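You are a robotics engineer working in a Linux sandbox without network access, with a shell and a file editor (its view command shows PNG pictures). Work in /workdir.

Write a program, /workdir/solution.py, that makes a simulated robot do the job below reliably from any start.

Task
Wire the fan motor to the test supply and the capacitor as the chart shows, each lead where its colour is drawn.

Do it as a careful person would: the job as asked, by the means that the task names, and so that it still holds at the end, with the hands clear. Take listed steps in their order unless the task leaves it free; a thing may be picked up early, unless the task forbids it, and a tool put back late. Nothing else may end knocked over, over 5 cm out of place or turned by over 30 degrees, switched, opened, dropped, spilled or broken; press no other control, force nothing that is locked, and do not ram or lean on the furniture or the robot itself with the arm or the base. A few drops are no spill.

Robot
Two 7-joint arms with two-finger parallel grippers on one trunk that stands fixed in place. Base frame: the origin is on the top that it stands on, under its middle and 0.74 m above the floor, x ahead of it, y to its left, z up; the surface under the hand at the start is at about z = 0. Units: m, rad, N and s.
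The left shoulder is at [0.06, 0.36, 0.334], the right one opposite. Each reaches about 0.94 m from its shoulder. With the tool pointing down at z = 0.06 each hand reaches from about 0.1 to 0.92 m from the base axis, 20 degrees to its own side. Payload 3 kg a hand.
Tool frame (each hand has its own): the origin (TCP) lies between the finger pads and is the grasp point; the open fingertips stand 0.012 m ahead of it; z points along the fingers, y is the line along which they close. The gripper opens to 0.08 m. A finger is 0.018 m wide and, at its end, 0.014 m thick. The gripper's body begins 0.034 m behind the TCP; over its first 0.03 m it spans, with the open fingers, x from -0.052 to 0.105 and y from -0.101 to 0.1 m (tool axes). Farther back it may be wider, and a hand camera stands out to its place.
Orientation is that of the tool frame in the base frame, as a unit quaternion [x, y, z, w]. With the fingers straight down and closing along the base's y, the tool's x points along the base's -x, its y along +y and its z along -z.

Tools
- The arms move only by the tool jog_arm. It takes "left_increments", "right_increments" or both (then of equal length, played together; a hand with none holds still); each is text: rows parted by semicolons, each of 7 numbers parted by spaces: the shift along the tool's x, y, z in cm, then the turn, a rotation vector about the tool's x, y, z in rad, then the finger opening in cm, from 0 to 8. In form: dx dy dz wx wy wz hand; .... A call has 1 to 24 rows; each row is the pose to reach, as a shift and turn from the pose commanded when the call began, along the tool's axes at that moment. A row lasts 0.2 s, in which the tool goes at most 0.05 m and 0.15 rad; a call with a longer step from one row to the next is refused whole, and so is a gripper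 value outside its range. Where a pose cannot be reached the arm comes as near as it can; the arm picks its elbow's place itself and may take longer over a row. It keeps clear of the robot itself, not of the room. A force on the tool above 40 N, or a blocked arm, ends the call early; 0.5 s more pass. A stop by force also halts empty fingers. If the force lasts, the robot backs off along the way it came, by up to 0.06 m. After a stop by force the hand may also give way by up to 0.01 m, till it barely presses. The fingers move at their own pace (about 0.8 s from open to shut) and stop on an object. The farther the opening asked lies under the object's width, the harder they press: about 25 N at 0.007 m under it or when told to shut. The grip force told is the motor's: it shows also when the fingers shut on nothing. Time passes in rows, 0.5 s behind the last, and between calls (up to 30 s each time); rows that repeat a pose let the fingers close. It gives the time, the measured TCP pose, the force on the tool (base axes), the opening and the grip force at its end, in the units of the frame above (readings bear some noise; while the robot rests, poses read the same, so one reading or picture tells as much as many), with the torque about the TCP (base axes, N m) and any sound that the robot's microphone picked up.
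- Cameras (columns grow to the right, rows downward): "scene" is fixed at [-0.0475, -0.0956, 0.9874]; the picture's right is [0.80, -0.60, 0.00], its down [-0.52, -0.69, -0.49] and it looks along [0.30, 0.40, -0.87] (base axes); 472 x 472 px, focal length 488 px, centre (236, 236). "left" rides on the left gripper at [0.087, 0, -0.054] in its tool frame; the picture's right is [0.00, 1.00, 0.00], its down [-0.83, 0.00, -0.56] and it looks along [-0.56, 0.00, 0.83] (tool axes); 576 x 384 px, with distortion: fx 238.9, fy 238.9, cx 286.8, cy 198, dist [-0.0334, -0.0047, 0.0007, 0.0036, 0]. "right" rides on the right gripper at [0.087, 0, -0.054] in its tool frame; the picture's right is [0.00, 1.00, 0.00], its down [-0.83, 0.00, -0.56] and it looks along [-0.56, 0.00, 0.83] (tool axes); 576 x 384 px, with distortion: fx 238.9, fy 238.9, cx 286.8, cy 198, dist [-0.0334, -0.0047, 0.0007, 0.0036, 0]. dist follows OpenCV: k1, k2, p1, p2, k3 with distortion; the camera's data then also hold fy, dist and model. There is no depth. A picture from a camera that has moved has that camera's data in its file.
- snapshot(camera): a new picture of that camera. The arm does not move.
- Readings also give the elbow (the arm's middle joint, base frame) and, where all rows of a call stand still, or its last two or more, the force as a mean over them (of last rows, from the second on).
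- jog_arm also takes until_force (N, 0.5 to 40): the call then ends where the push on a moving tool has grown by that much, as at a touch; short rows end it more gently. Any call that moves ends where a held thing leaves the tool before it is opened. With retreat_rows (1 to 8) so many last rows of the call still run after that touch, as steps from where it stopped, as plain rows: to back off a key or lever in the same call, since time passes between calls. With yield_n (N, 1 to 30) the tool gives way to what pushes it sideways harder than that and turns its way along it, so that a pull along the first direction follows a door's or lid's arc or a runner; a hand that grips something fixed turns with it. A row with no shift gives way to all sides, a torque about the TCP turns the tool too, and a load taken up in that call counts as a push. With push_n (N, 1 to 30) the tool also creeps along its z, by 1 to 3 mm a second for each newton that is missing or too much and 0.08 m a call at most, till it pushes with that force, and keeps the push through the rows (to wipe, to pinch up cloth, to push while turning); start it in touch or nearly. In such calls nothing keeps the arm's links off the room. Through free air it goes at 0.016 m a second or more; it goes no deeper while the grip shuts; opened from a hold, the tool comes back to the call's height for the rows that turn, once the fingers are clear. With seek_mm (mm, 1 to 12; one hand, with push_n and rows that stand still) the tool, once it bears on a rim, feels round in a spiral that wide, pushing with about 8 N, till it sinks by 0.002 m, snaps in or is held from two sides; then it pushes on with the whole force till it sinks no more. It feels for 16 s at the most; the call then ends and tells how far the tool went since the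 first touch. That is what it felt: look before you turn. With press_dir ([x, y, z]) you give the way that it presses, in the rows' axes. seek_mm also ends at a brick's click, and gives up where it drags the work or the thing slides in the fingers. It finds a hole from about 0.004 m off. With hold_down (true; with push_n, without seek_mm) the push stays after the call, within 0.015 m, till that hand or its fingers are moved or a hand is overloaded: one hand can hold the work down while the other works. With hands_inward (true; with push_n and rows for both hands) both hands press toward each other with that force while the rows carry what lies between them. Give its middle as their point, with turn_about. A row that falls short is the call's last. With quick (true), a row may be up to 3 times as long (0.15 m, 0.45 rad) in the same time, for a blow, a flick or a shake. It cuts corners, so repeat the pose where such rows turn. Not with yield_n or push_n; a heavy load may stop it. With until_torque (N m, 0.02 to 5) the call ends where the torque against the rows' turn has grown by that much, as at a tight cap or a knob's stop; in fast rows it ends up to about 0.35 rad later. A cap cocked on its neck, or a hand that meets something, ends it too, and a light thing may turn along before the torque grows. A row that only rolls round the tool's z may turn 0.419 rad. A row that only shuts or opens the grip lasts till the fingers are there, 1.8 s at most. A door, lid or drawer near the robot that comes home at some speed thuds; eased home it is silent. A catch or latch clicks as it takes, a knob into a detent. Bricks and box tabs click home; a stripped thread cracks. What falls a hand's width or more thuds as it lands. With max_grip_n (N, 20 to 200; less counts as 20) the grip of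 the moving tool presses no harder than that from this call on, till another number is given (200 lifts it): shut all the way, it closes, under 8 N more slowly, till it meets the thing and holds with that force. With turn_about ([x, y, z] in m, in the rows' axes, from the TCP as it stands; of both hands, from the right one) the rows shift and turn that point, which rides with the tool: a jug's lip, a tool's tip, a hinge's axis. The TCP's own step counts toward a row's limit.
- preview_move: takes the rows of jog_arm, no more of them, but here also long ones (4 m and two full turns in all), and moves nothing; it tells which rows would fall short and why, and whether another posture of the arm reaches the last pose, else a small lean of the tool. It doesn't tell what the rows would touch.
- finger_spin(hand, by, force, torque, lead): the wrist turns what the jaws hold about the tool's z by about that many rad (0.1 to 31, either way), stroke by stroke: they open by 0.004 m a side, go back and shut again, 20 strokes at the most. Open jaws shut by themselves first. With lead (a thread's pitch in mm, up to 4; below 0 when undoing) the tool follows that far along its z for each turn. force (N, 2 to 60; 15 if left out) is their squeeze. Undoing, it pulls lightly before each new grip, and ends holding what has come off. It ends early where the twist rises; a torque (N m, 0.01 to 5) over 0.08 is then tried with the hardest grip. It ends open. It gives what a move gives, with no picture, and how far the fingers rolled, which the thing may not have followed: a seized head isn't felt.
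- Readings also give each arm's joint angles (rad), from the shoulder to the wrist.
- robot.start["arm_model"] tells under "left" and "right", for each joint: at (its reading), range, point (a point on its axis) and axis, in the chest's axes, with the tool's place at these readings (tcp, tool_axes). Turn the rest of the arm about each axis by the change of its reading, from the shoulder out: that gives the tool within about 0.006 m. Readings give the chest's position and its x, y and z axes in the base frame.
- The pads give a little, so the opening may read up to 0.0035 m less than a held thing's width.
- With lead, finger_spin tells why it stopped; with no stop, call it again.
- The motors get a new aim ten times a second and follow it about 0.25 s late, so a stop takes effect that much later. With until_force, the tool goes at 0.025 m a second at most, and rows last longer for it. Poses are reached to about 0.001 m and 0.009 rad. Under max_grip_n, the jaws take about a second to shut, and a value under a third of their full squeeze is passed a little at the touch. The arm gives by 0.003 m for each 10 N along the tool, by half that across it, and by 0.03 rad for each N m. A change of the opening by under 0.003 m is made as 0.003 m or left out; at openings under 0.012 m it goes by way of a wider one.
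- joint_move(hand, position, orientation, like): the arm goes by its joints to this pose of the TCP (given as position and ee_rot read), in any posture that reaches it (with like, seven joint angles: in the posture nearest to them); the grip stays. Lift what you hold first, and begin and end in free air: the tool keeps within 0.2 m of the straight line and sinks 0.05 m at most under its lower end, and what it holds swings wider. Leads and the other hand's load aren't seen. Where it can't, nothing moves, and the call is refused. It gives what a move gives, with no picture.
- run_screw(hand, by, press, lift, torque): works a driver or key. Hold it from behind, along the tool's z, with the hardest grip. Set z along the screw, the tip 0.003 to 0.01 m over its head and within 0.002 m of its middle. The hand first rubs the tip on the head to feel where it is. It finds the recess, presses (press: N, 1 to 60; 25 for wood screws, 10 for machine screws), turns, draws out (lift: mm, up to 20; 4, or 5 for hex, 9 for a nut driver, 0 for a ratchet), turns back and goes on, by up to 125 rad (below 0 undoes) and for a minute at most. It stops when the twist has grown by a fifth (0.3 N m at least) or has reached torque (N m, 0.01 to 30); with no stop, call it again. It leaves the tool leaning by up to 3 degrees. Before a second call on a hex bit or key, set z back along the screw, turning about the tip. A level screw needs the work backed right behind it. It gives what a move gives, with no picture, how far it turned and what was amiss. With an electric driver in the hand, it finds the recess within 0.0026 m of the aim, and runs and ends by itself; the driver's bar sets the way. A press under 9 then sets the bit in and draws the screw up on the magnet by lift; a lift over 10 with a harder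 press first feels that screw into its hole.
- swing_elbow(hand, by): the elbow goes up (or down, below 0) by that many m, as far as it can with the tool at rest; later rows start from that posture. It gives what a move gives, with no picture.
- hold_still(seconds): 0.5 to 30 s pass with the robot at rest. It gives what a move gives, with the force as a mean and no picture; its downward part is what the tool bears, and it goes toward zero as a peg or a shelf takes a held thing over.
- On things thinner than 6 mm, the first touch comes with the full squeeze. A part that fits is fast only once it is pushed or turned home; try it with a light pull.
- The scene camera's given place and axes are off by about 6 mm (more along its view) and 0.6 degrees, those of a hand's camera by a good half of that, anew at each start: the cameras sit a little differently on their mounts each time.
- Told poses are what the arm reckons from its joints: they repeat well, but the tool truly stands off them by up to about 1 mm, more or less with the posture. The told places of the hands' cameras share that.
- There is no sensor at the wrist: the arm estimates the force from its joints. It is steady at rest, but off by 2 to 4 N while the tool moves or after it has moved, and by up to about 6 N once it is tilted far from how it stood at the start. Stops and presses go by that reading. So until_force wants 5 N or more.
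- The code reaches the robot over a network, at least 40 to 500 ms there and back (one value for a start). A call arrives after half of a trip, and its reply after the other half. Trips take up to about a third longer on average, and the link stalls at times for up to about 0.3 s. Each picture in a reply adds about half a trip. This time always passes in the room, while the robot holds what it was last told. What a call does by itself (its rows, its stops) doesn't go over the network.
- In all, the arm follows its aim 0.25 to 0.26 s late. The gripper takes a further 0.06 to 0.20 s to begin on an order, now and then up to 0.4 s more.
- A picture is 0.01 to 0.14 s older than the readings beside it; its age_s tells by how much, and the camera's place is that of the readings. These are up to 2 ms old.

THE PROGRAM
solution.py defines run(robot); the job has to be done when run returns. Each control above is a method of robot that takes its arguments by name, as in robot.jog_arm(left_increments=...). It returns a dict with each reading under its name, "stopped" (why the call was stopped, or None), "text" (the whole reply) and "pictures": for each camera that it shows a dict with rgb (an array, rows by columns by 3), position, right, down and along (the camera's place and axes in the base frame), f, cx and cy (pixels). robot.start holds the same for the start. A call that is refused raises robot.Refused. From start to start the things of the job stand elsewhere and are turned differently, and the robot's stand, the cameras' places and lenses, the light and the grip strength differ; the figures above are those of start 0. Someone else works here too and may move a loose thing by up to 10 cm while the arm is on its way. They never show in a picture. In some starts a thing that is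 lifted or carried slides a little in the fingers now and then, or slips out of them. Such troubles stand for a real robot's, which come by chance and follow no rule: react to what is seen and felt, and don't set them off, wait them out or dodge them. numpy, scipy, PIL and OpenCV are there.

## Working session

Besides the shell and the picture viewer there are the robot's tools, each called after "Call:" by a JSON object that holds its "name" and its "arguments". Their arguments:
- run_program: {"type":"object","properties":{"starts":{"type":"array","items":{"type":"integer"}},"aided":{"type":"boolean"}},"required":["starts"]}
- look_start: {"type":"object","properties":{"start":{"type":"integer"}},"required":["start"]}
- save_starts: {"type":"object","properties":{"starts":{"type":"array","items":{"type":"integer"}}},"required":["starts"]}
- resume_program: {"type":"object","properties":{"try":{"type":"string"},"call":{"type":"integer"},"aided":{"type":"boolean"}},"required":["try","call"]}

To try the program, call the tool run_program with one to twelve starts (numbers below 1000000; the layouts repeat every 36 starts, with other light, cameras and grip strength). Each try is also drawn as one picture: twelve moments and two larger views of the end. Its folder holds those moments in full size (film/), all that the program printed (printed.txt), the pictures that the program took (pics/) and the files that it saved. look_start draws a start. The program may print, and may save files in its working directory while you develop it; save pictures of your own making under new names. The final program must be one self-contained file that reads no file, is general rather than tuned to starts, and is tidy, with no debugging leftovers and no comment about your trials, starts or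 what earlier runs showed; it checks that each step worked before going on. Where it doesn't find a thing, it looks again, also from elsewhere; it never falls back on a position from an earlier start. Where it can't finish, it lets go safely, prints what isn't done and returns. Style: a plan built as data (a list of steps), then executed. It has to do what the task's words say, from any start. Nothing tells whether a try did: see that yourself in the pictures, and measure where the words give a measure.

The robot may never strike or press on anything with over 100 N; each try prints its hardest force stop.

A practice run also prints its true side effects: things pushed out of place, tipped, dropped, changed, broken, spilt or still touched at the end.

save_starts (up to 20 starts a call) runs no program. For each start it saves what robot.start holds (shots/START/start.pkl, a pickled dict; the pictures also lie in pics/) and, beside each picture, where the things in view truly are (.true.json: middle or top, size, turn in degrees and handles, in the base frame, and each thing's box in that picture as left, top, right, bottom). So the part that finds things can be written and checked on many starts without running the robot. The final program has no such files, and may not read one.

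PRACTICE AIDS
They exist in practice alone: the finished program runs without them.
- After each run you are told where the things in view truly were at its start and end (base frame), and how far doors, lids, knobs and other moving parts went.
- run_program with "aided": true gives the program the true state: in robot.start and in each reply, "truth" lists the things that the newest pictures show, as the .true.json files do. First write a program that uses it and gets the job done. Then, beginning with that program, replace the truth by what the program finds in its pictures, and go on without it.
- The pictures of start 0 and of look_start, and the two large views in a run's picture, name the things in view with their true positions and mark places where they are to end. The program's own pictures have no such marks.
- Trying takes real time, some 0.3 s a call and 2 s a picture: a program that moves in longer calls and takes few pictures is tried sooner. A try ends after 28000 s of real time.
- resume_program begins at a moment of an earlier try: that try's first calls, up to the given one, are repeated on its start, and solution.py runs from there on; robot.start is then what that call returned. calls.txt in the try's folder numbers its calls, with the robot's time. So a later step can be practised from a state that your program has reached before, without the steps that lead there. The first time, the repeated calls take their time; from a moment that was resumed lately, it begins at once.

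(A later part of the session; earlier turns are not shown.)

```bash
cd /workdir; cat src/bench.py; cat my/q4.py; cat my/t30.py
```

```text
# ---------------------------------------------------------------- looking round

CAMERA = np.array([0.087, 0, -0.054])
CAMERA_DROP = np.radians(56)  # how far the camera looks down when the fingers point straight down
# Where the panels and the chart may stand, until they are found.
PANEL_AREA = [Box((0.2, 0.12, 0), (0.45, 0.76, 0.135)),
              Box((0, 0.17, -0.07), (0.3, 0.71, 0), (0.36, 0, 0.14), turn(1, -np.radians(68))),
              Box((-2, 0.98, 0), (2, 2, 2)),
              Box((0.15, -0.9, 0), (0.9, -0.08, 0.15)), Box((0.35, -0.9, 0), (0.9, -0.05, 0.27))]
# Places from which to look for the sockets, and where to aim.
SOCKET_VIEWS = (((0.05, 0.68, 0.18), (0.25, 0.58, 0.04)), ((0.06, 0.6, 0.15), (0.25, 0.53, 0.04)),
                ((0.11, 0.13, 0.2), (0.25, 0.25, 0.04)), ((0.08, 0.16, 0.16), (0.25, 0.27, 0.04)),
                ((0.02, 0.72, 0.14), (0.25, 0.64, 0.04)), ((0.1, 0.08, 0.15), (0.25, 0.22, 0.04)),
                ((0.03, 0.57, 0.2), (0.25, 0.5, 0.04)))
SPOTS = grid(np.arange(-0.08, 0.6, 0.025), np.arange(-0.14, 1.0, 0.025), [HALF])
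TETHER = 0.31  # how far apart the boots of a lead's plugs may be taken

# A loose plug: its spot (x, y, yaw), spots along its cable, and how often a lead had been taken when it was seen.
Plug = namedtuple("Plug", "colour spot cable seen")


def camera_pose(eye, yaw, drop, roll=0.0):
    """The tool's pose that puts its camera at the eye, looking along yaw and down by drop."""
    axes = turn(2, yaw) @ turn(1, drop) @ turn(0, roll) @ turn(1, -CAMERA_DROP) @ DOWN
    return eye - axes @ CAMERA, axes


def poses_to_see(eye, target):
    """Tool poses that show the target from about the eye, the truest first."""
    outward = np.sign(eye[1] - 0.36)
    poses = []
    for shift in np.array([(0, 0, 0), (0, 0, 2), (0, 2, 0), (0, 3, 3), (-3, 3, 5)]) * [0.01, 0.01 * outward, 0.01]:
        place_of_eye = np.add(eye, shift)
        x, y, z = unit(target - place_of_eye)
        poses += [camera_pose(place_of_eye, np.arctan2(y, x), np.arcsin(-z) + tip, roll)
                  for tip in (0, 0.2, -0.2) for roll in (0, 0.3, -0.3)]
    return poses


def in_sight(pose, points):
    """How well a hand's camera shows points on the bench, from 0 to 1, if nothing stands between."""
    eye = pose[0] + pose[1] @ CAMERA
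    ahead, side, up = ((points - eye) @ pose[1] @ DOWN @ turn(1, CAMERA_DROP)).T
    framed = (np.abs(side) < 1.05 * ahead) & (up > -0.68 * ahead) & (up < 0.25 * ahead)
    return framed * ramp(norm(points - eye), 0.5, 0.2) * ramp(unit(eye - points)[:, 2], 0.55, 0.9)


def lying(spot):
    """The frame of a plug on the bench: at the front of its body, x along the pin."""
    return np.r_[spot[:2], HALF], turn(2, spot[2])


class Bench:
    """What is known of the bench, and the ways to find out more."""

    def __init__(self, body):
        self.body = body
        self.mounts = {hand: np.zeros(6) for hand in HANDS}
        self.views = [(hand, View(body.state["pictures"][hand])) for hand in HANDS]
        self.sightings = []
        self.panels = None
        self.chart = None
        self.loose = []
        self.taken = 0
        self.moved = {}
        self.seated = set()
        self.outlooks = []
        body.furniture = PANEL_AREA

    def mouth(self, socket):
        return socket_places(self.panels)[NAMES.index(socket)]

    def partner(self, socket):
        """The socket at the other end of the same lead."""
        return next(name for name in NAMES if name != socket and self.chart[name] == self.chart[socket])

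    def anchor(self, colour):
        """The boot of the plug of this colour that is already seated, if there is one."""
        return next((self.mouth(s) - (BODY + BOOT) * EX for s in self.seated if self.chart[s] == colour), None)

    def plugs(self, colour):
        return [plug for plug in self.loose if plug.colour == colour]

    def due(self, colour):
        """How many plugs of a colour must still lie loose."""
        return 2 - sum(self.chart[socket] == colour for socket in self.seated)

    def leads_the_way(self, plug):
        """Whether this is the plug for the motor: the one from which its lead, as first found, curls to the left."""
        mates = [mate.spot for mate in self.plugs(plug.colour) if mate is not plug]
        if plug.colour not in self.moved:
            return (np.reshape(mates or plug.cable, (-1, 3)) - plug.spot).sum(0) @ heading(plug.spot[2] + PI / 2) > 0
        spot, leading = self.moved[plug.colour]
        return leading == (norm((plug.spot - spot)[:2]) < min([norm((mate - spot)[:2]) for mate in mates] or [0.08]))

    def set_clutter(self, target=None):
        """Counts all plugs but the target as obstacles."""
        self.body.clutter = (
            [Box((-BODY - BOOT - 0.01, -0.008, -0.008), (0, 0.008, 0.008), self.mouth(socket), round_about=0)
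             for socket in self.seated]
            + [Box((-BODY - BOOT / 2, -HALF, -HALF), (0, HALF, HALF), *lying(plug.spot))
               for plug in self.loose if plug is not target])

    def picture(self, hand):
        return View(self.body.robot.snapshot(camera=hand)["pictures"][hand], self.mounts[hand])

    def look(self, hand, poses):
        """A picture from the first of the poses that the hand can get to, or None."""
        body = self.body
        body.park(other(hand))
        own, room = body.tool_clearance(poses, body.width(hand))
        choices = (body.postures(hand, poses[i]) for i in np.flatnonzero((own > 0.014) & (room > 0.012))[:40])
        for q in islice(filter(len, choices), 4):
            try:
                body.go(hand, q[(body.effort(hand, q) + body.strain(hand, q)).argmin()])
                return self.picture(hand)
            except Trouble as why:
                print(why)
        return None

    def survey(self):
        """Finds the sockets, and with their help how the cameras sit on the hands."""
        body, rings, pads = self.body, np.zeros((0, 3)), []
        for hand in HANDS:
            body.grip(hand, 0.03)
        body.park("right")
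        pads += self.pads("right", self.picture("right"))
        for count, (eye, target) in enumerate(SOCKET_VIEWS, 1):
            view = self.look("left", poses_to_see(eye, target))
            if view is None:
                continue
            self.views.append(("left", view))
            pads += self.pads("left", view)
            rings = np.vstack([rings] + [ring[0] for ring in find_rings(view, (0.15, 0.08), (0.36, 0.8))])
            if count < 4 or len(rings) < 4:
                continue
            panels = match_panels(rings)[0]
            for _ in range(3):
                sockets = [(hand, view, *seen) for hand, view in self.views[2:] for seen in sight_sockets(view, panels)]
                panels, mounts = adjust(sockets + pads, panels)
            if np.bincount([PANEL[seen[2]] for seen in sockets], minlength=3).min() >= 3:
                self.panels, self.mounts, body.furniture = panels, mounts, furniture(panels)
                for hand, view in self.views:
                    view.correct(mounts[hand])
                return
        raise Trouble("the sockets were not found")

    def pads(self, hand, view):
        return [(hand, view, *seen) for seen in sight_pads(view, *self.body.pose(hand), self.body.width(hand))]

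    def read_chart(self):
        origin, axes = easel_frame(self.panels)
        dots = origin + 0.18 * axes[:, 0]
        for shift in ((-0.24, 0, 0.08), (-0.2, -0.05, 0.14), (-0.2, 0.05, 0.14), (-0.26, -0.08, 0.0)):
            view = self.look("left", poses_to_see(dots + shift, dots + 0.04 * EZ))
            self.chart = view and read_chart(view, self.panels)
            if self.chart:
                return
        raise Trouble("the chart could not be read")

    def hidden(self, hand, view, points):
        """Which points lie behind furniture, seated plugs or the robot."""
        body = self.body
        balls = np.vstack([body.arms[hand].balls(body.joints(hand), body.width(hand))[0], body.resting[other(hand)]])
        radii = np.tile(RADII + 0.003 * FINGER, 2)
        keep = norm(balls - view.position) > radii + 0.025
        offsets, rays = balls[keep] - view.position, unit(points - view.position)
        along = np.clip(rays @ offsets.T, 0, norm(points - view.position)[:, None])
        behind = (norm(offsets - along[..., None] * rays[:, None]) < radii[keep]).any(1)
        seated = [Box((-BODY - BOOT, -HALF, -HALF), (0, HALF, HALF), self.mouth(socket)) for socket in self.seated]
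        screens = body.furniture + POLE_BASE + [POLE] + seated
        return behind | np.any([box.hides(view.position, points) for box in screens], 0)

    def note(self, hand, view, least=0.65):
        """Takes note of the loose plugs in a picture; tells how well it shows each spot of the bench."""
        def hidden(points):
            return self.hidden(hand, view, points) | (norm(points - view.position) > 0.5)

        def shown(points):
            return in_sight(self.body.pose(hand), points) * ~hidden(points)

        maps, loose = colour_maps(view), []
        for colour in filter(self.due, COLOURS):
            known = self.plugs(colour)
            for spot, _ in find_plugs(view, maps, colour, hidden, least)[:self.due(colour)]:
                cable = trace_cable(view, maps[colour], spot)
                for same in [plug for plug in known if norm(middle_of(plug.spot) - middle_of(spot)) < 0.02]:
                    known = [plug for plug in known if plug is not same]
                    if same.seen == self.taken and len(same.cable) > len(cable) + 2:
                        cable = same.cable
                loose.append(Plug(colour, spot, cable, self.taken))
            known = [plug for plug in known if shown(middle_of(plug.spot)[None])[0] < 0.2]
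            loose += known[:self.due(colour) - sum(plug.colour == colour for plug in loose)]
        self.loose = loose
        self.set_clutter()
        return shown(SPOTS)

    def inspect(self):
        """Looks at the sockets again; one that shows no plug of its colour is no longer counted as wired."""
        matches = {}
        for eye, target in SOCKET_VIEWS:
            near = [socket for socket in self.seated
                    if norm(self.mouth(socket) - target) < 0.2 and matches.get(socket, 0) < 0.4]
            view = near and self.look("left", poses_to_see(eye, target))
            for socket in near if view else ():
                points = self.mouth(socket) + grid(np.linspace(-0.024, -0.006, 4), (-0.003, 0.003), [HALF + 0.001])
                values = view.sample(colour_maps(view)[self.chart[socket]], points - 0.001 * EZ)
                values = values[~self.hidden("left", view, points)]
                if len(values) > 4 and np.isfinite(values).all():
                    matches[socket] = max(matches.get(socket, 0), values.mean())
        print("DBG inspect", {k: round(float(v), 2) for k, v in matches.items()})
        self.seated -= {socket for socket, match in matches.items() if match < 0.15}

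    def list_outlooks(self):
        """Poses from which the left hand can look down on the bench, with what each of them shows."""
        foot = self.body.arms["left"].shoulder * [1, 1, 0]
        screens = self.body.furniture + POLE_BASE + [POLE, Box((-0.07, -0.07, 0), (0.07, 0.07, 0.4), foot)]
        for eye in grid(np.arange(0.02, 0.5, 0.09), np.arange(0, 0.95, 0.09), (0.2, 0.3)):
            clear = ~np.any([box.hides(eye, SPOTS) for box in screens], 0)
            poses = [camera_pose(eye, yaw, drop) for yaw in np.arange(8) * PI / 4 for drop in (1.15, 1.55)]
            own, room = self.body.tool_clearance(poses, 0.03)
            roomy = np.flatnonzero((own > 0.03) & (room > 0.02))
            self.outlooks += [(poses[i], in_sight(poses[i], SPOTS) * clear) for i in roomy]

    def likely_spots(self, colour):
        """Where plugs of a colour may lie: where they were, at the ends of their cables, and beside their panel."""
        known, anchor = self.plugs(colour), self.anchor(colour)
        hints = [self.mouth(socket) * [1, 1.5, 1] - 0.22 * EY for socket in NAMES
                 if self.chart[socket] == colour and PANEL_OF[socket] != MOTOR]
        hints += [plug.spot for plug in known if plug.seen != self.taken]
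        if anchor is None:
            hints += [plug.cable[-1] - 0.06 * heading(plug.cable[-1, 2]) for plug in known if len(plug.cable) > 15]
            hints += self.moved.get(colour, ())[:1]
        weight = 0.03 + np.exp(-gaps(SPOTS[:, :2], np.array(hints)[:, :2]) ** 2 / 0.015).sum(1)
        return weight if anchor is None else weight * (norm(SPOTS - anchor) < TETHER + 0.1)

    def search(self, colour):
        """The loose plugs of a colour as they lie now. Looks where they most likely are, from a new place each time."""
        def fresh():
            return [plug for plug in self.plugs(colour) if plug.seen == self.taken]

        if not self.outlooks:
            self.list_outlooks()
        outlooks, unseen = self.outlooks, np.ones(len(SPOTS))
        for count in range(10):
            enough = any(count >= (2 if self.leads_the_way(plug) else 6) for plug in fresh())
            if enough or len(fresh()) == self.due(colour):
                break
            weight = self.likely_spots(colour) * unseen
            outlooks = sorted(outlooks, key=lambda outlook: -outlook[1] @ weight)
            view = self.look("left", [pose for pose, _ in outlooks])
            if view is None:
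                break
            outlooks = [(pose, shows) for pose, shows in outlooks
                        if norm(pose[0] + pose[1] @ CAMERA - view.position) > 0.04]
            unseen *= 1 - 0.9 * ramp(self.note("left", view, 0.65 if count < 4 else 0.55), 0, 0.4)
        if not fresh():
            raise Trouble(f"no loose {colour} plug was found")
        return fresh()
exec(open('/workdir/my/q0.py').read())
# q4.py n SOCKET seated spot holds via...  : cost of eased route, and its worst node
def st(txt): return tuple((*(np.array(w.split('/')[0].split(','),float)/100),float(w.split('/')[1])) for w in txt.split())
def put_way(j,s,hand,hold,roll,gap=.004,nod=0):
    seat=j.bench.mouth(s),turn(0,np.radians(roll)); A=turn(1,np.radians(nod))@seat[1]
    before=grasp((seat[0]-gap*EX-PIN*A[:,0],A),hold)
    return j.planner.way(hand,hold,None,[shifted(before,.035*EZ),before,grasp(seat,hold)],AJAR,0)
def show(fr): return ' '.join('%.0f,%.0f,%.0f/%.0f,%.0f,%.0f'%(*p*100,*Rotation.from_matrix(A).as_euler('ZYX',degrees=True)) for p,A in fr)
def one(a):
    n,s,seated,spot,h,v=a; j=fake_job(n); b=j.bench; b.seated=set(seated); H=Plug(CHART[s],np.array(spot),np.zeros((0,3)),0); b.loose=[H]; b.set_clutter(H); pl=j.planner
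    hand={'l':'left','r':'right'}[h[0]]; f,pitch,roll,back,*nod=map(float,h[1:].split('/')); hold=Hold(int(f),np.radians(pitch),back/1e3,.004)
    puts=put_way(j,s,hand,hold,roll,.004,*nod); takes=pl.ways_to_plug(H,[(hand,hold)],SKEWS)
    if not(puts and takes): return f'{h} {v}: put {len(puts)} take {len(takes)}'
    r=pl.join(min(takes,key=lambda w:w.costs.min()),puts[0]._replace(via=F(v,b.panels[PANEL_OF[s]]))); body=j.body
    with body.alone(hand): own,room=body.clearance(hand,r.path,.013)
    fr=[held_frame(body.arms[hand].pose(q),hold) for q in r.path]; fr=[(p-np.r_[b.panels[PANEL_OF[s]],0],A) for p,A in fr]
    w=lambda g:'%.0f@%d:L%d'%(g.min()*1e3,g.min(1).argmin(),BALL_LINK[g.min(0).argmin()]); sl=np.minimum(r.path-body.arms[hand].range[:,0],body.arms[hand].range[:,1]-r.path); sd=np.abs(np.diff(r.path,axis=0)); lw=pl.leeway(H,hold)(*body.arms[hand].pose(r.path[2:-1]))
    return f'{h} {v}: cost {r.cost:.0f} n{len(fr)} own {w(own)} room {w(room[2:])} lee {lw.min()*1e3:.0f}@{lw.min(1).argmin()+2} slack {sl.min():.2f}@{sl.min(1).argmin()}:j{sl.min(0).argmin()+1} stride {sd.max():.2f}@{sd.max(1).argmax()}'+('\n    '+show(fr[-16::2]) if os.environ.get('V') else '')
if __name__=='__main__':
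    n,s,seated,spot,holds,*V=sys.argv[1:]; spot=np.array(spot.split(','),float)*[1,1,PI/180]
    with Pool(2) as p:
        for o in p.imap(one,[(int(n),s,[x for x in seated.split(',') if x],spot,h,v) for v in V for h in holds.split(',')]): P(o.replace('-4.5,-52,43/90 -4.5,-45,33/90',''))
exec(open('/workdir/my/dev.py').read())
from multiprocessing import Pool
import builtins
def print(*a): pass
def desc(r): 
    h=r.take.hold; roll=np.degrees(Rotation.from_matrix(held_frame(r.put.poses[-1],h)[1]).as_rotvec()[0])
    return f"{r.take.hand[0]}{h.flip}/{np.degrees(h.pitch):.0f}"+(f"/{roll:.0f}" if not r.put.plug else '')+('c' if h.site else 's' if r.take.opening==WIDE else '')+f":{r.cost:.0f}"
def best(j,H,s):
    pl=j.planner; puts=pl.ways_to_socket(s)
    if not puts: return 'NOPUT'
    r=pl.route_to_socket(H,puts)
    if r: return desc(r)
    r=pl.route_to_stage(H,puts); return 'STAGE '+desc(r) if r else 'NONE'
def one(n):
    j=fake_job(n); b=j.bench; pl=j.planner; out=[]; t=time.time(); hd=lambda s:sorted(b.plugs(CHART[s]),key=b.leads_the_way,reverse=True)
    for pair in (('LINK','START'),('COMMON','MAIN')):
        P=hd(pair[1])
        if P and min(p.spot[0] for p in P)<b.panels[1,0]-.02:
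            r=next(filter(None,(pl.route_aside(x,PANEL_OF[b.partner(pair[1])]) for x in P)),None); out.append('aside '+(desc(r) if r else 'NONE'))
            if r: H=r.put.plug; b.loose=[p for p in b.loose if p.colour!=H.colour]+[H,H._replace(spot=H.spot-.25*heading(H.spot[2]))]; b.moved[H.colour]=H.spot,True
        for s in pair:
            P=hd(s)
            if len(P)==2: out.append(f"{s[:3]} {best(j,P[0],s)}")
            b.loose=[p for p in b.loose if p.colour!=CHART[s]]; b.seated|={s,b.partner(s)}
    return f'{n} '+' | '.join(out)+f' {time.time()-t:.0f}s'
if __name__=='__main__':
    with Pool(2) as p:
        for o in p.imap(one,[int(a) for a in sys.argv[1:]] or range(36)): builtins.print(o,flush=True)
```

```bash
cd /workdir; cat src/core.py | sed -n 1,240p
```

```text
from collections import namedtuple
from contextlib import contextmanager, suppress
from functools import partial
from itertools import islice, product

import cv2
import numpy as np
from scipy import ndimage
from scipy.linalg import block_diag
from scipy.optimize import least_squares
from scipy.sparse.csgraph import dijkstra
from scipy.spatial.transform import Rotation

PI = np.pi
EX, EY, EZ = np.eye(3)
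DOWN = np.diag([-1.0, 1.0, -1.0])
HANDS = ("left", "right")


class Trouble(Exception):
    """A step did not work out."""


class Stuck(Exception):
    """It is not safe to go on."""


# ---------------------------------------------------------------- geometry

def turn(axis, angle):
    """Rotation matrices about base axis 0, 1 or 2."""
    angle = np.asarray(angle, float)
    i, j = (axis + 1) % 3, (axis + 2) % 3
    out = np.zeros(angle.shape + (3, 3))
    out[..., axis, axis] = 1
    out[..., i, i] = out[..., j, j] = np.cos(angle)
    out[..., j, i] = np.sin(angle)
    out[..., i, j] = -np.sin(angle)
    return out


def unit(v):
    return v / np.linalg.norm(v, axis=-1, keepdims=True)


def norm(v):
    return np.linalg.norm(v, axis=-1)


def heading(angle):
    return np.array([np.cos(angle), np.sin(angle), 0.0])


def wrap(angle):
    return (angle + PI) % (2 * PI) - PI


def angle_between(a, b):
    return np.arccos(np.clip((np.einsum("...ij,...ij", a, b) - 1) / 2, -1, 1))


def grid(*spans):
    return np.stack(np.meshgrid(*spans, indexing="ij"), -1).reshape(-1, len(spans))


def between(first, second, share):
    """The pose that lies a share of the way from one (position, axes) to another."""
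    spin = Rotation.from_matrix(first[1].T @ second[1]).as_rotvec()
    return first[0] + (second[0] - first[0]) * share, first[1] @ Rotation.from_rotvec(spin * share).as_matrix()


def shifted(pose, shift):
    return pose[0] + shift, pose[1]


def withdrawn(pose, distance):
    return shifted(pose, -distance * pose[1][:, 2])


class Box:
    """An obstacle given by two corners in its own frame; with round_about, the cylinder about that axis within them."""

    def __init__(self, low, high, origin=(0, 0, 0), axes=np.eye(3), round_about=None):
        low, high = np.array(low, float), np.array(high, float)
        self.axes, self.round_about = axes, round_about
        self.middle = np.asarray(origin) + axes @ (low + high) / 2
        self.half = (high - low) / 2

    def distance(self, points):
        local = np.abs((points - self.middle) @ self.axes)
        d = local - self.half
        if self.round_about is not None:
            k = self.round_about
            d = np.stack([d[..., k], np.hypot(local[..., k - 1], local[..., k - 2]) - self.half[k - 1]], -1)
        out = np.maximum(d, 0)
        return np.sqrt(np.einsum("...i,...i", out, out)) + np.minimum(d.max(-1), 0)

    def hides(self, eye, points):
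        rays = (points - eye) @ self.axes + 1e-9
        hits = (np.array([-self.half, self.half])[:, None] - (eye - self.middle) @ self.axes) / rays
        return np.maximum(hits.min(0).max(1), 0) < np.minimum(hits.max(0).min(1), 1)


# ---------------------------------------------------------------- the arms

# Link lengths (a, d, alpha) of the right arm; the left one is its mirror image.
LINKS = [(0, 0, 0), (0, 0, -PI / 2), (0, 0.316, PI / 2), (0.0825, 0, PI / 2),
         (-0.0825, 0.384, -PI / 2), (0, 0, PI / 2), (0.088, 0, PI / 2)]
SIGNS = np.array([1, 1, 1, -1, 1, -1, 1.0])
OFFSETS = np.array([0, 0, 0, 0, 0, PI, PI / 4])
WRIST_TO_TCP = 0.207
FLANGE = turn(2, 3 * PI / 4)

# Balls (link, x, y, z, radius) that fill the arm; link 0 is the foot, link 8 the tool, its fingers last.
BALLS = np.array(
    [(0, 0.006, 0.0065, z, 0.0735) for z in np.linspace(-0.31, -0.19, 6)]
    + [(0, -0.09, 0.035, -0.3, 0.065), (0, -0.09, -0.035, -0.3, 0.065), (0, -0.06, 0, -0.264, 0.065),
       (1, 0, 0, -0.17, 0.06), (1, 0, 0, -0.12, 0.06), (1, 0, -0.04, -0.06, 0.055),
       (1, 0, -0.03, 0, 0.06), (1, 0, -0.075, 0, 0.056),
       (2, 0, 0, 0.03, 0.06), (2, 0, 0, 0.075, 0.056), (2, 0, -0.06, 0.04, 0.055),
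       (2, 0, -0.12, 0, 0.06), (2, 0, -0.17, 0, 0.06),
       (3, 0, 0, -0.1, 0.06), (3, 0, 0, -0.06, 0.055), (3, 0.04, 0.03, -0.03, 0.05),
       (3, 0.08, 0.06, 0, 0.055), (3, 0.08, 0.02, 0, 0.055),
       (4, 0, 0, 0.02, 0.055), (4, 0, 0, 0.06, 0.055), (4, -0.04, 0.04, 0.03, 0.05),
       (4, -0.08, 0.06, 0, 0.055), (4, -0.08, 0.095, 0, 0.06),
       (5, 0, 0, -0.22, 0.06), (5, 0, 0.05, -0.18, 0.045), (5, 0, 0.08, -0.14, 0.033),
       (5, 0, 0.085, -0.11, 0.033), (5, 0, 0.09, -0.08, 0.033), (5, 0, 0.095, -0.05, 0.033),
       (5, 0, 0.03, 0, 0.05), (5, 0, 0.082, 0, 0.05),
       (6, 0, 0, 0, 0.048), (6, 0.04, 0, 0, 0.045), (6, 0.088, 0.048, 0, 0.045),
       (6, 0.088, 0.02, 0, 0.047), (6, 0.088, -0.015, 0, 0.047),
       (7, 0, 0, 0.07, 0.047), (7, 0.035, 0.035, 0.08, 0.028), (7, 0.05, 0.05, 0.083, 0.022)]
    + [(8, 0, y, -0.056, 0.021) for y in (-0.078, -0.05, 0.05, 0.078)]
    + [(8, x, y, -0.04, 0.005) for x in (-0.014, 0.014) for y in np.linspace(-0.05, 0.05, 13)]
    + [(8, x, y, -0.04, 0.005) for x in (-0.011, 0.011) for y in (-0.091, 0.091)]
    + [(8, x, y, -0.06, 0.009) for x in (-0.011, 0.011) for y in (-0.091, 0.091)]
    + [(8, x, y, -0.1, 0.009) for x in (-0.0135, 0.0135) for y in (-0.088, 0.088)]
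    + [(8, 0, y, -0.082, 0.026) for y in (-0.075, -0.04, 0.04, 0.075)]
    + [(8, 0, 0, -0.078, 0.031), (8, 0.055, 0, -0.076, 0.01), (8, 0.092, 0, -0.062, 0.013)]
    + [(8, x, y, z, 0.004) for x, z in ((0.095, -0.053), (0.083, -0.061), (0.104, -0.068)) for y in (-0.01, 0.01)]
    + [(8, x, y, z, 0.003) for x, z in ((-0.033, -0.047), (-0.049, -0.047), (-0.049, -0.079)) for y in (-0.015, 0.015)]
    + [(8, 0, s * y, z, r) for y, z, r in ((0.007, 0.003, 0.009), (0.012, -0.012, 0.01), (0.014, -0.026, 0.011))
       for s in (-1, 1)])
BALL_LINK = BALLS[:, 0].astype(int)
RADII = BALLS[:, 4]
FINGER = np.arange(len(BALLS)) >= len(BALLS) - 6
TOOL = BALL_LINK == 8
INNER, OUTER = (BALL_LINK > 0) & (BALL_LINK < 5 + (BALLS[:, 3] < -0.06)), BALL_LINK >= 5
# For the balls of one arm that can meet, the distance at which they touch.
TOUCH = np.array([[ra + rb if a <= 2 or b - a >= 3 else -1 for b, rb in zip(BALL_LINK[OUTER], RADII[OUTER])]
                  for a, ra in zip(BALL_LINK[INNER], RADII[INNER])])


def ball_places(opening):
    local = BALLS[:, 1:4].copy()
    local[FINGER, 1] += np.sign(local[FINGER, 1]) * opening / 2
    return local


def gaps(a, b):
    """Distances between two sets of points, for many postures at once."""
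    square = (a * a).sum(-1)[..., None] + (b * b).sum(-1)[..., None, :] - 2 * a @ np.swapaxes(b, -1, -2)
    return np.sqrt(np.maximum(square, 0))


class Arm:
    """Kinematics of one arm."""

    def __init__(self, hand, start):
        model = start["arm_model"][hand]
        self.mirror = np.array([1, -1 if hand == "left" else 1, 1.0])
        self.shoulder = np.array(start["chest position"]) + model["point"][1]
        self.range = np.array(model["range"])

    def frames(self, q):
        q = np.atleast_2d(q) * SIGNS + OFFSETS
        axes, points = [np.broadcast_to(np.eye(3), (len(q), 3, 3))], [np.zeros((len(q), 3))]
        for i, (a, d, alpha) in enumerate(LINKS):
            r = axes[-1] @ turn(0, alpha)
            points.append(points[-1] + r[:, :, 0] * a + r[:, :, 2] * d)
            axes.append(r @ turn(2, q[:, i]))
        points.append(points[-1] + axes[-1][:, :, 2] * WRIST_TO_TCP)
        axes.append(axes[-1] @ FLANGE * self.mirror)
        return self.shoulder + np.stack(points, 1) * self.mirror, np.stack(axes, 1) * self.mirror[:, None]

    def pose(self, q):
        points, axes = self.frames(q)
        return (points[0, -1], axes[0, -1]) if np.ndim(q) == 1 else (points[:, -1], axes[:, -1])

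    def balls(self, q, opening):
        points, axes = self.frames(q)
        return points[:, BALL_LINK] + (axes[:, BALL_LINK] @ ball_places(opening)[:, :, None])[..., 0]

    def slack(self, q):
        """How far the joints are from their stops."""
        return np.minimum(q - self.range[:, 0], self.range[:, 1] - q).min(-1)

    def postures(self, position, axes, count=90):
        """The joint angles that reach a pose, sampled along the last joint."""
        axes = self.mirror[:, None] * axes * self.mirror
        t7 = np.linspace(self.range[6, 0] + 0.05, self.range[6, 1] - 0.05, count) + OFFSETS[6]
        r6 = axes @ FLANGE.T @ turn(2, -t7) @ turn(0, -PI / 2)
        home = axes[:, 2] * WRIST_TO_TCP + LINKS[6][0] * r6[:, :, 0] - (position - self.shoulder) * self.mirror
        upper, lower, crank = LINKS[2][1], LINKS[4][1], LINKS[3][0]
        l1, l2 = np.hypot(upper, crank), np.hypot(lower, crank)
        u = np.einsum("nji,nj->ni", r6, home)
        with np.errstate(invalid="ignore"):
            t4 = (np.arccos((l1 ** 2 + l2 ** 2 - norm(home) ** 2) / (2 * l1 * l2))
                  + np.arctan2(upper, crank) + np.arctan2(lower, crank) - 2 * PI)
            side = np.sign(crank - crank * np.cos(t4) - upper * np.sin(t4))
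            rise = np.arcsin((crank * np.sin(t4) - upper * np.cos(t4) - lower) / np.hypot(u[:, 0], u[:, 1]))
        found = []
        for t6 in (rise, PI - rise):
            t6 = (t6 - np.arctan2(u[:, 1], u[:, 0]) + 1.2) % (2 * PI) - 1.2
            r56 = turn(0, PI / 2) @ turn(2, t6)
            v = np.einsum("nij,nj->ni", r56, u)
            t5 = np.arctan2(-v[:, 1] * side, v[:, 0] * side)
            r3 = r6 @ np.swapaxes(turn(0, PI / 2) @ turn(2, t4) @ turn(0, -PI / 2) @ turn(2, t5) @ r56, 1, 2)
            for s in (1, -1):
                found.append(np.stack([np.arctan2(s * r3[:, 1, 2], s * r3[:, 0, 2]),
                                       s * np.arccos(np.clip(r3[:, 2, 2], -1, 1)),
                                       np.arctan2(s * r3[:, 2, 1], -s * r3[:, 2, 0]), t4, t5, t6, t7], 1))
        q = (np.vstack(found) - OFFSETS) * SIGNS
        return q[self.slack(q) > 0]

    def follow(self, q, position, axes):
        """Moves postures by the shortest way to a pose near by; tells which of them get there."""
        for step in range(5):
            points, frames = self.frames(q)
            miss = np.c_[position - points[:, -1],
                         0.2 * Rotation.from_matrix(axes @ np.swapaxes(frames[:, -1], 1, 2)).as_rotvec()]
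            hinges = frames[:, 1:8, :, 2] * SIGNS[:, None] * self.mirror[1]
            jacobian = np.concatenate([np.cross(hinges, points[:, -1:] - points[:, 1:8]), 0.2 * hinges], -1)
            if step < 4:
                square = np.swapaxes(jacobian, 1, 2) @ jacobian + 1e-5 * np.eye(6)
                q = q + np.clip((jacobian @ np.linalg.solve(square, miss[..., None]))[..., 0], -0.2, 0.2)
        return q, norm(miss) < 0.001
```

```bash
cd /workdir; cat my/t42.py; cat my/dev.py | grep -n "def \|OFFS" ; cat my/q0.py | head -40; cat my/sub.py; grep -n "OVER_FOOT\|BESIDE_FOOT\|cramped" bak/src_054b/*; grep -h "press12" runs/056_*/log.txt | cut -c1-250 | head -8; cat my/debug.py
```

```text
exec(open('/workdir/my/t30.py').read().split("def one")[0]); P=builtins.print
order=['LINK','FEED','START','OUT','COMMON','NEUTRAL','MAIN','LIVE']
def one(a):
    n,s=a; j=fake_job(n); b=j.bench; b.loose=[]; b.seated=set(order[:order.index(s)])
    return f'{n} {s} '+' '.join(f"{w.hand[0]}{w.hold.flip}/{np.degrees(w.hold.pitch):.0f}/{np.degrees(Rotation.from_matrix(held_frame(w.poses[-1],w.hold)[1]).as_rotvec()[0]):.0f}/{w.hold.back*1e3:.0f}g{(w.poses[2][0][0]-w.poses[1][0][0]-PIN)*1e3:.0f}o{j.body.tool_clearance(w.poses,AJAR)[0].min()*1e3:.0f}:{w.costs.min():.1f}" for w in sorted(j.planner.ways_to_socket(s),key=lambda w:w.costs.min())[:14])
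if __name__=='__main__':
    with Pool(2) as p:
        for o in p.imap(one,[(int(n),s) for n in sys.argv[1].split(',') for s in (sys.argv[2:] or order)]): P(o)
4:def load(f):
6:def pics(run,cam='left'): return [f for f in sorted(glob.glob(f'/workdir/runs/{run}/pics/*_{cam}.png')) if '/000_' not in f]
7:def truth_plugs(n):
14:OFFS={**{n:(0,0) for n in range(36)},4:(-.05,-.05),32:(-.05,0),10:(-.05,.05),27:(-.05,.05),29:(-.05,.05),2:(0,-.05),11:(0,-.05),25:(0,-.05)}
15:def draw(v,items,name=None,k=1):
23:def sheet(ims,cols,f='/workdir/my/z.png'):
27:def crop(v,spot,txt='',half=.04,S=250,img=None):
34:def overlay(v,B,k=2,g=.7):
36:    def line(P):
50:def DEBUG(*a): pass
51:def true_panels(n):
52:    ox,oy=OFFS[n%36]; return np.array([[.26+ox,.645+oy],[.26+ox,.49+oy],[.26+ox,.225+oy]])
55:def fake_job(n):
59:def scatter(x,y,c,xr,yr,cr,W=560,H=380,gx=None,gy=None):
# rod model for any offset, driven by planner routes or free frames
exec(open('/workdir/my/t30.py').read().split("def best")[0]); P=builtins.print
import copy,types
RD=types.ModuleType('RD'); sys.modules['RD']=RD
exec(open('/workdir/my/rod.py').read().replace('<geom type="cylinder" size=".1 .1" pos=".06 .36 .1"/>','<geom type="cylinder" size=".0935 .0775" pos=".066 .3535 .0775"/><geom type="cylinder" size=".06 .15" pos=".06 .36 .2"/>'),RD.__dict__)
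K=dict(L=.339,EI=1.45e-4,tw=1.5,end=10,yld=.5,N=20)
def scene(n,seated=(),curves=()):
    ox,oy=OFFS[n]
    b=lambda x0,x1,y0,y1,z0,z1:f'<geom type="box" pos="{(x0+x1)/2+ox} {(y0+y1)/2+oy} {(z0+z1)/2}" size="{(x1-x0)/2} {(y1-y0)/2} {(z1-z0)/2}"/>'
    s=''
    for y0,y1,x1,h in((.176,.274,.288,.086),(.405,.575,.288,.086),(.59,.7,.338,.126)):
        s+=b(.2605,x1,y0,y1,0,.036)+b(.2605,x1,y0,y1,.048,h)+b(.2605,x1,y0,y0+.012,0,h)+b(.2605,x1,y1-.012,y1,0,h)+b(.2605,.4,y0,y1,0,.004)
    s+=f'<geom type="cylinder" size=".02 .06" pos="{.312+ox} {.225+oy} .06"/><geom type="cylinder" size=".057 .04" pos="0 0 .04"/>'+b(.3,.39,.465,.555,0,.125)+b(.34,.35,.41,.47,.08,.09)
    for y in seated: s+=b(.232,.26,y-.0065,y+.0065,.0355,.0485)+f'<geom type="capsule" size=".003" fromto="{.22+ox} {y+oy} .042 {.232+ox} {y+oy} .042"/>'
    for C in curves:
        for a,c in zip(C,C[1:]): s+='<geom type="capsule" size=".002" fromto="%f %f %f %f %f %f"/>'%(*a,*c)
    return s
def yawof(A): return np.arctan2(A[1,0],A[0,0])
def foot(r):
    Q=r.pts(); Q=np.vstack([Q,(Q[1:]+Q[:-1])/2]); return (np.hypot(Q[:,0]-.066,Q[:,1]-.3535).min()-.0955)*1e3
def route_frames(j,route):
    arm=j.body.arms[route.take.hand]
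    return [held_frame(p,route.take.hold) for p in [arm.pose(q) for q in route.path[1:]]+route.put.poses[1:]]
def drive(r,i,frames,v=.06):
    r=copy.deepcopy(r); p,A=r.pose(i); R0=turn(2,yawof(A)).T@A; X=turn(0,np.round(np.arctan2(R0[2,1],R0[1,1])/(PI/2))*PI/2)
    r.move(i,*[(p,B@X) for p,B in frames],v=v); r.step(1); return r
def F(txt,origin):
    out=[]
    for w in txt.split():
        a,b=w.split('/'); a=np.array(a.split(','),float)/100; b=np.radians(np.r_[np.array(b.split(','),float),0,0])
        out.append((a+np.r_[origin,0],turn(2,b[0])@turn(1,b[1])@turn(0,b[2])))
    return out
def plot3(items,n,cols=6):
    ims=[]; k=520; ox,oy=OFFS[n]
    for name,Ps in items:
        im=np.full((240,215,3),255,np.uint8); T=lambda Q:np.c_[(.57-Q[:,1])*k,(.36-Q[:,0])*k].astype(np.int32); S=lambda Q:np.c_[(.57-Q[:,1])*k,237-Q[:,2]*k].astype(np.int32)
        for c,r_ in(((.066,.3535),.0935),((.312+ox,.225+oy),.02)): cv2.circle(im,tuple(T(np.array([c]))[0].tolist()),int(r_*k),(170,170,170),1)
        for y0,y1 in((.176,.274),(.405,.575)): cv2.rectangle(im,*[tuple(p) for p in T(np.array([(.26+ox,y0+oy),(.288+ox,y1+oy)])).tolist()],(190,190,190),-1)
        im[165:]=240
        for j,Q in enumerate(Ps):
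def _p(f): return '/workdir/'+(f if '.' in f else f'src/{f}.py')
def sub(f,a,b):
    f=_p(f); s=open(f).read(); assert s.count(a)==1,(f,s.count(a),a); open(f,'w').write(s.replace(a,b))
def cut(f,a,b,new):
    f=_p(f); s=open(f).read(); i=s.index(a); j=s.index(b,i); open(f,'w').write(s[:i]+new+s[j:])
bak/src_054b/plan.py:33:OVER_FOOT = FROM_RIGHT[:2] + ((-0.01, -0.33, 0.24, 60), (0.05, -0.19, 0.2, 0), (-0.025, -0.06, 0.14, 0))
bak/src_054b/plan.py:34:BESIDE_FOOT = ((-0.06, -0.07, 0.06, 315),)
bak/src_054b/plan.py:98:        cramped = self.bench.panels[MOTOR, 0] - self.body.arms["left"].shoulder[0] < 0.175
bak/src_054b/plan.py:99:        from_right, to_capacitor = (OVER_FOOT, BESIDE_FOOT) if cramped else (FROM_RIGHT, FEEDING)
import json,builtins
_log=open('log.txt','w')
def LOG(*a): builtins.print(*a,file=_log,flush=True)
def print(*a,**k):
    LOG(*a)
    if not str(a[0]).startswith('DBG'): builtins.print(*a,**k)
def DEBUG(job,tag):
    b=job.body; be=job.bench
    if isinstance(tag,tuple): job.home=tag; return
    if tag.startswith('press'):
        h=job.held.take.hand; s=b.state
        LOG('DBG p'+tag[5:],((b.pose(h)[0]-job.home[0])*1000).round(1),'SNAP'*b.snapped+str(np.round(s[h+'_ft_force']).astype(int)),*(['sunk%.1f'%(1000*s.get(f'the {h} tool went since the first touch',[0])[0]),'MISS' if not s['stopped'] else '' if 'sank' in s['stopped'] or b.snapped else s['stopped'][28:110]] if tag=='press12' else [(s['stopped'] or '')[28:60]]))
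    if tag=='survey':
        LOG('panels',be.panels.round(4).tolist(),'mounts',{h:(m*1000).round(1).tolist() for h,m in be.mounts.items()},'t',b.state['time_s'],''.join(c[0] for c in be.chart.values()))
        json.dump({'panels':be.panels.tolist(),'mounts':{h:m.tolist() for h,m in be.mounts.items()}},open('cal.json','w'))
    if tag in('grip','before') and 'truth' in b.robot.start:
        hand,colour,hold=job.held.take.hand,job.held.take.plug.colour,job.held.take.hold
        r=b.robot.snapshot(camera=hand); p,a=b.pose(hand); p0,a0=grasp((np.zeros(3),np.eye(3)),hold); F=a@a0.T; o=p-F@p0
        T=[t for t in r['truth'] if t['name']==colour+' plug']
        if T:
            t=min(T,key=lambda t:norm(np.array(t['centre'])-p))
            LOG('  ',tag,'inhand',((np.array(t['centre'])-o)@F*1000+[12,0,0]).round(1),'tilt',t.get('tilt'),'w',b.width(hand),*(['F',np.round(b.state[hand+'_ft_force']).astype(int)] if tag=='before' else []),'t',b.state['time_s'])
        else: LOG('  ',tag,'no truth')
    if tag=='end': LOG('end',b.state['time_s'],sorted(be.seated))
import pickle
_pic=Bench.picture; _count=[0]
def _picture(self,hand):
    r=self.body.robot.snapshot(camera=hand); _count[0]+=1
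    if self.panels is not None:
        pickle.dump(dict(hand=hand,pic=r['pictures'][hand],truth=r.get('truth'),state={k:v for k,v in self.body.state.items() if k not in('pictures','truth')},seated=set(self.seated),loose=[tuple(p) for p in self.loose],taken=self.taken,mounts=self.mounts,panels=self.panels,resting=self.body.resting),open(f'snap{_count[0]:02d}.pkl','wb'))
    return View(r['pictures'][hand],self.mounts[hand])
Bench.picture=_picture
_note=Bench.note
def _n(self,hand,view,least=0.65):
    o=_note(self,hand,view,least); LOG('DBG note',_count[0],' '.join(f'{p.colour[:3]}({p.spot[0]:.3f},{p.spot[1]:.3f},{np.degrees(wrap(p.spot[2])):.0f}){len(p.cable)}' for p in self.loose if p.seen==self.taken)); return o
Bench.note=_n
_take=Job.take
def _t(self,route):
    w=route.take; h=w.hold; p=route.put.plug; f=lambda s:f'({s[0]:.3f},{s[1]:.3f},{np.degrees(wrap(s[2])):.0f})'
    LOG(f"GO {w.plug.colour}{f(w.plug.spot)} {w.hand[0]}{h.flip}/{np.degrees(h.pitch):.0f}"+('' if p else f"/{np.degrees(Rotation.from_matrix(held_frame(route.put.poses[-1],h)[1]).as_rotvec()[0]):.0f}/{h.back*1000:.0f}"),'cable%.0f'%(100*np.hypot(*h.site[:2])) if h.site else 'skew' if w.opening==WIDE else '','->',f(p.spot) if p else 'socket',f"cost {route.cost:.1f} t {self.body.state['time_s']:.0f} snap {_count[0]}")
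    return _take(self,route)
Job.take=_t
PATIENCE=3000
```

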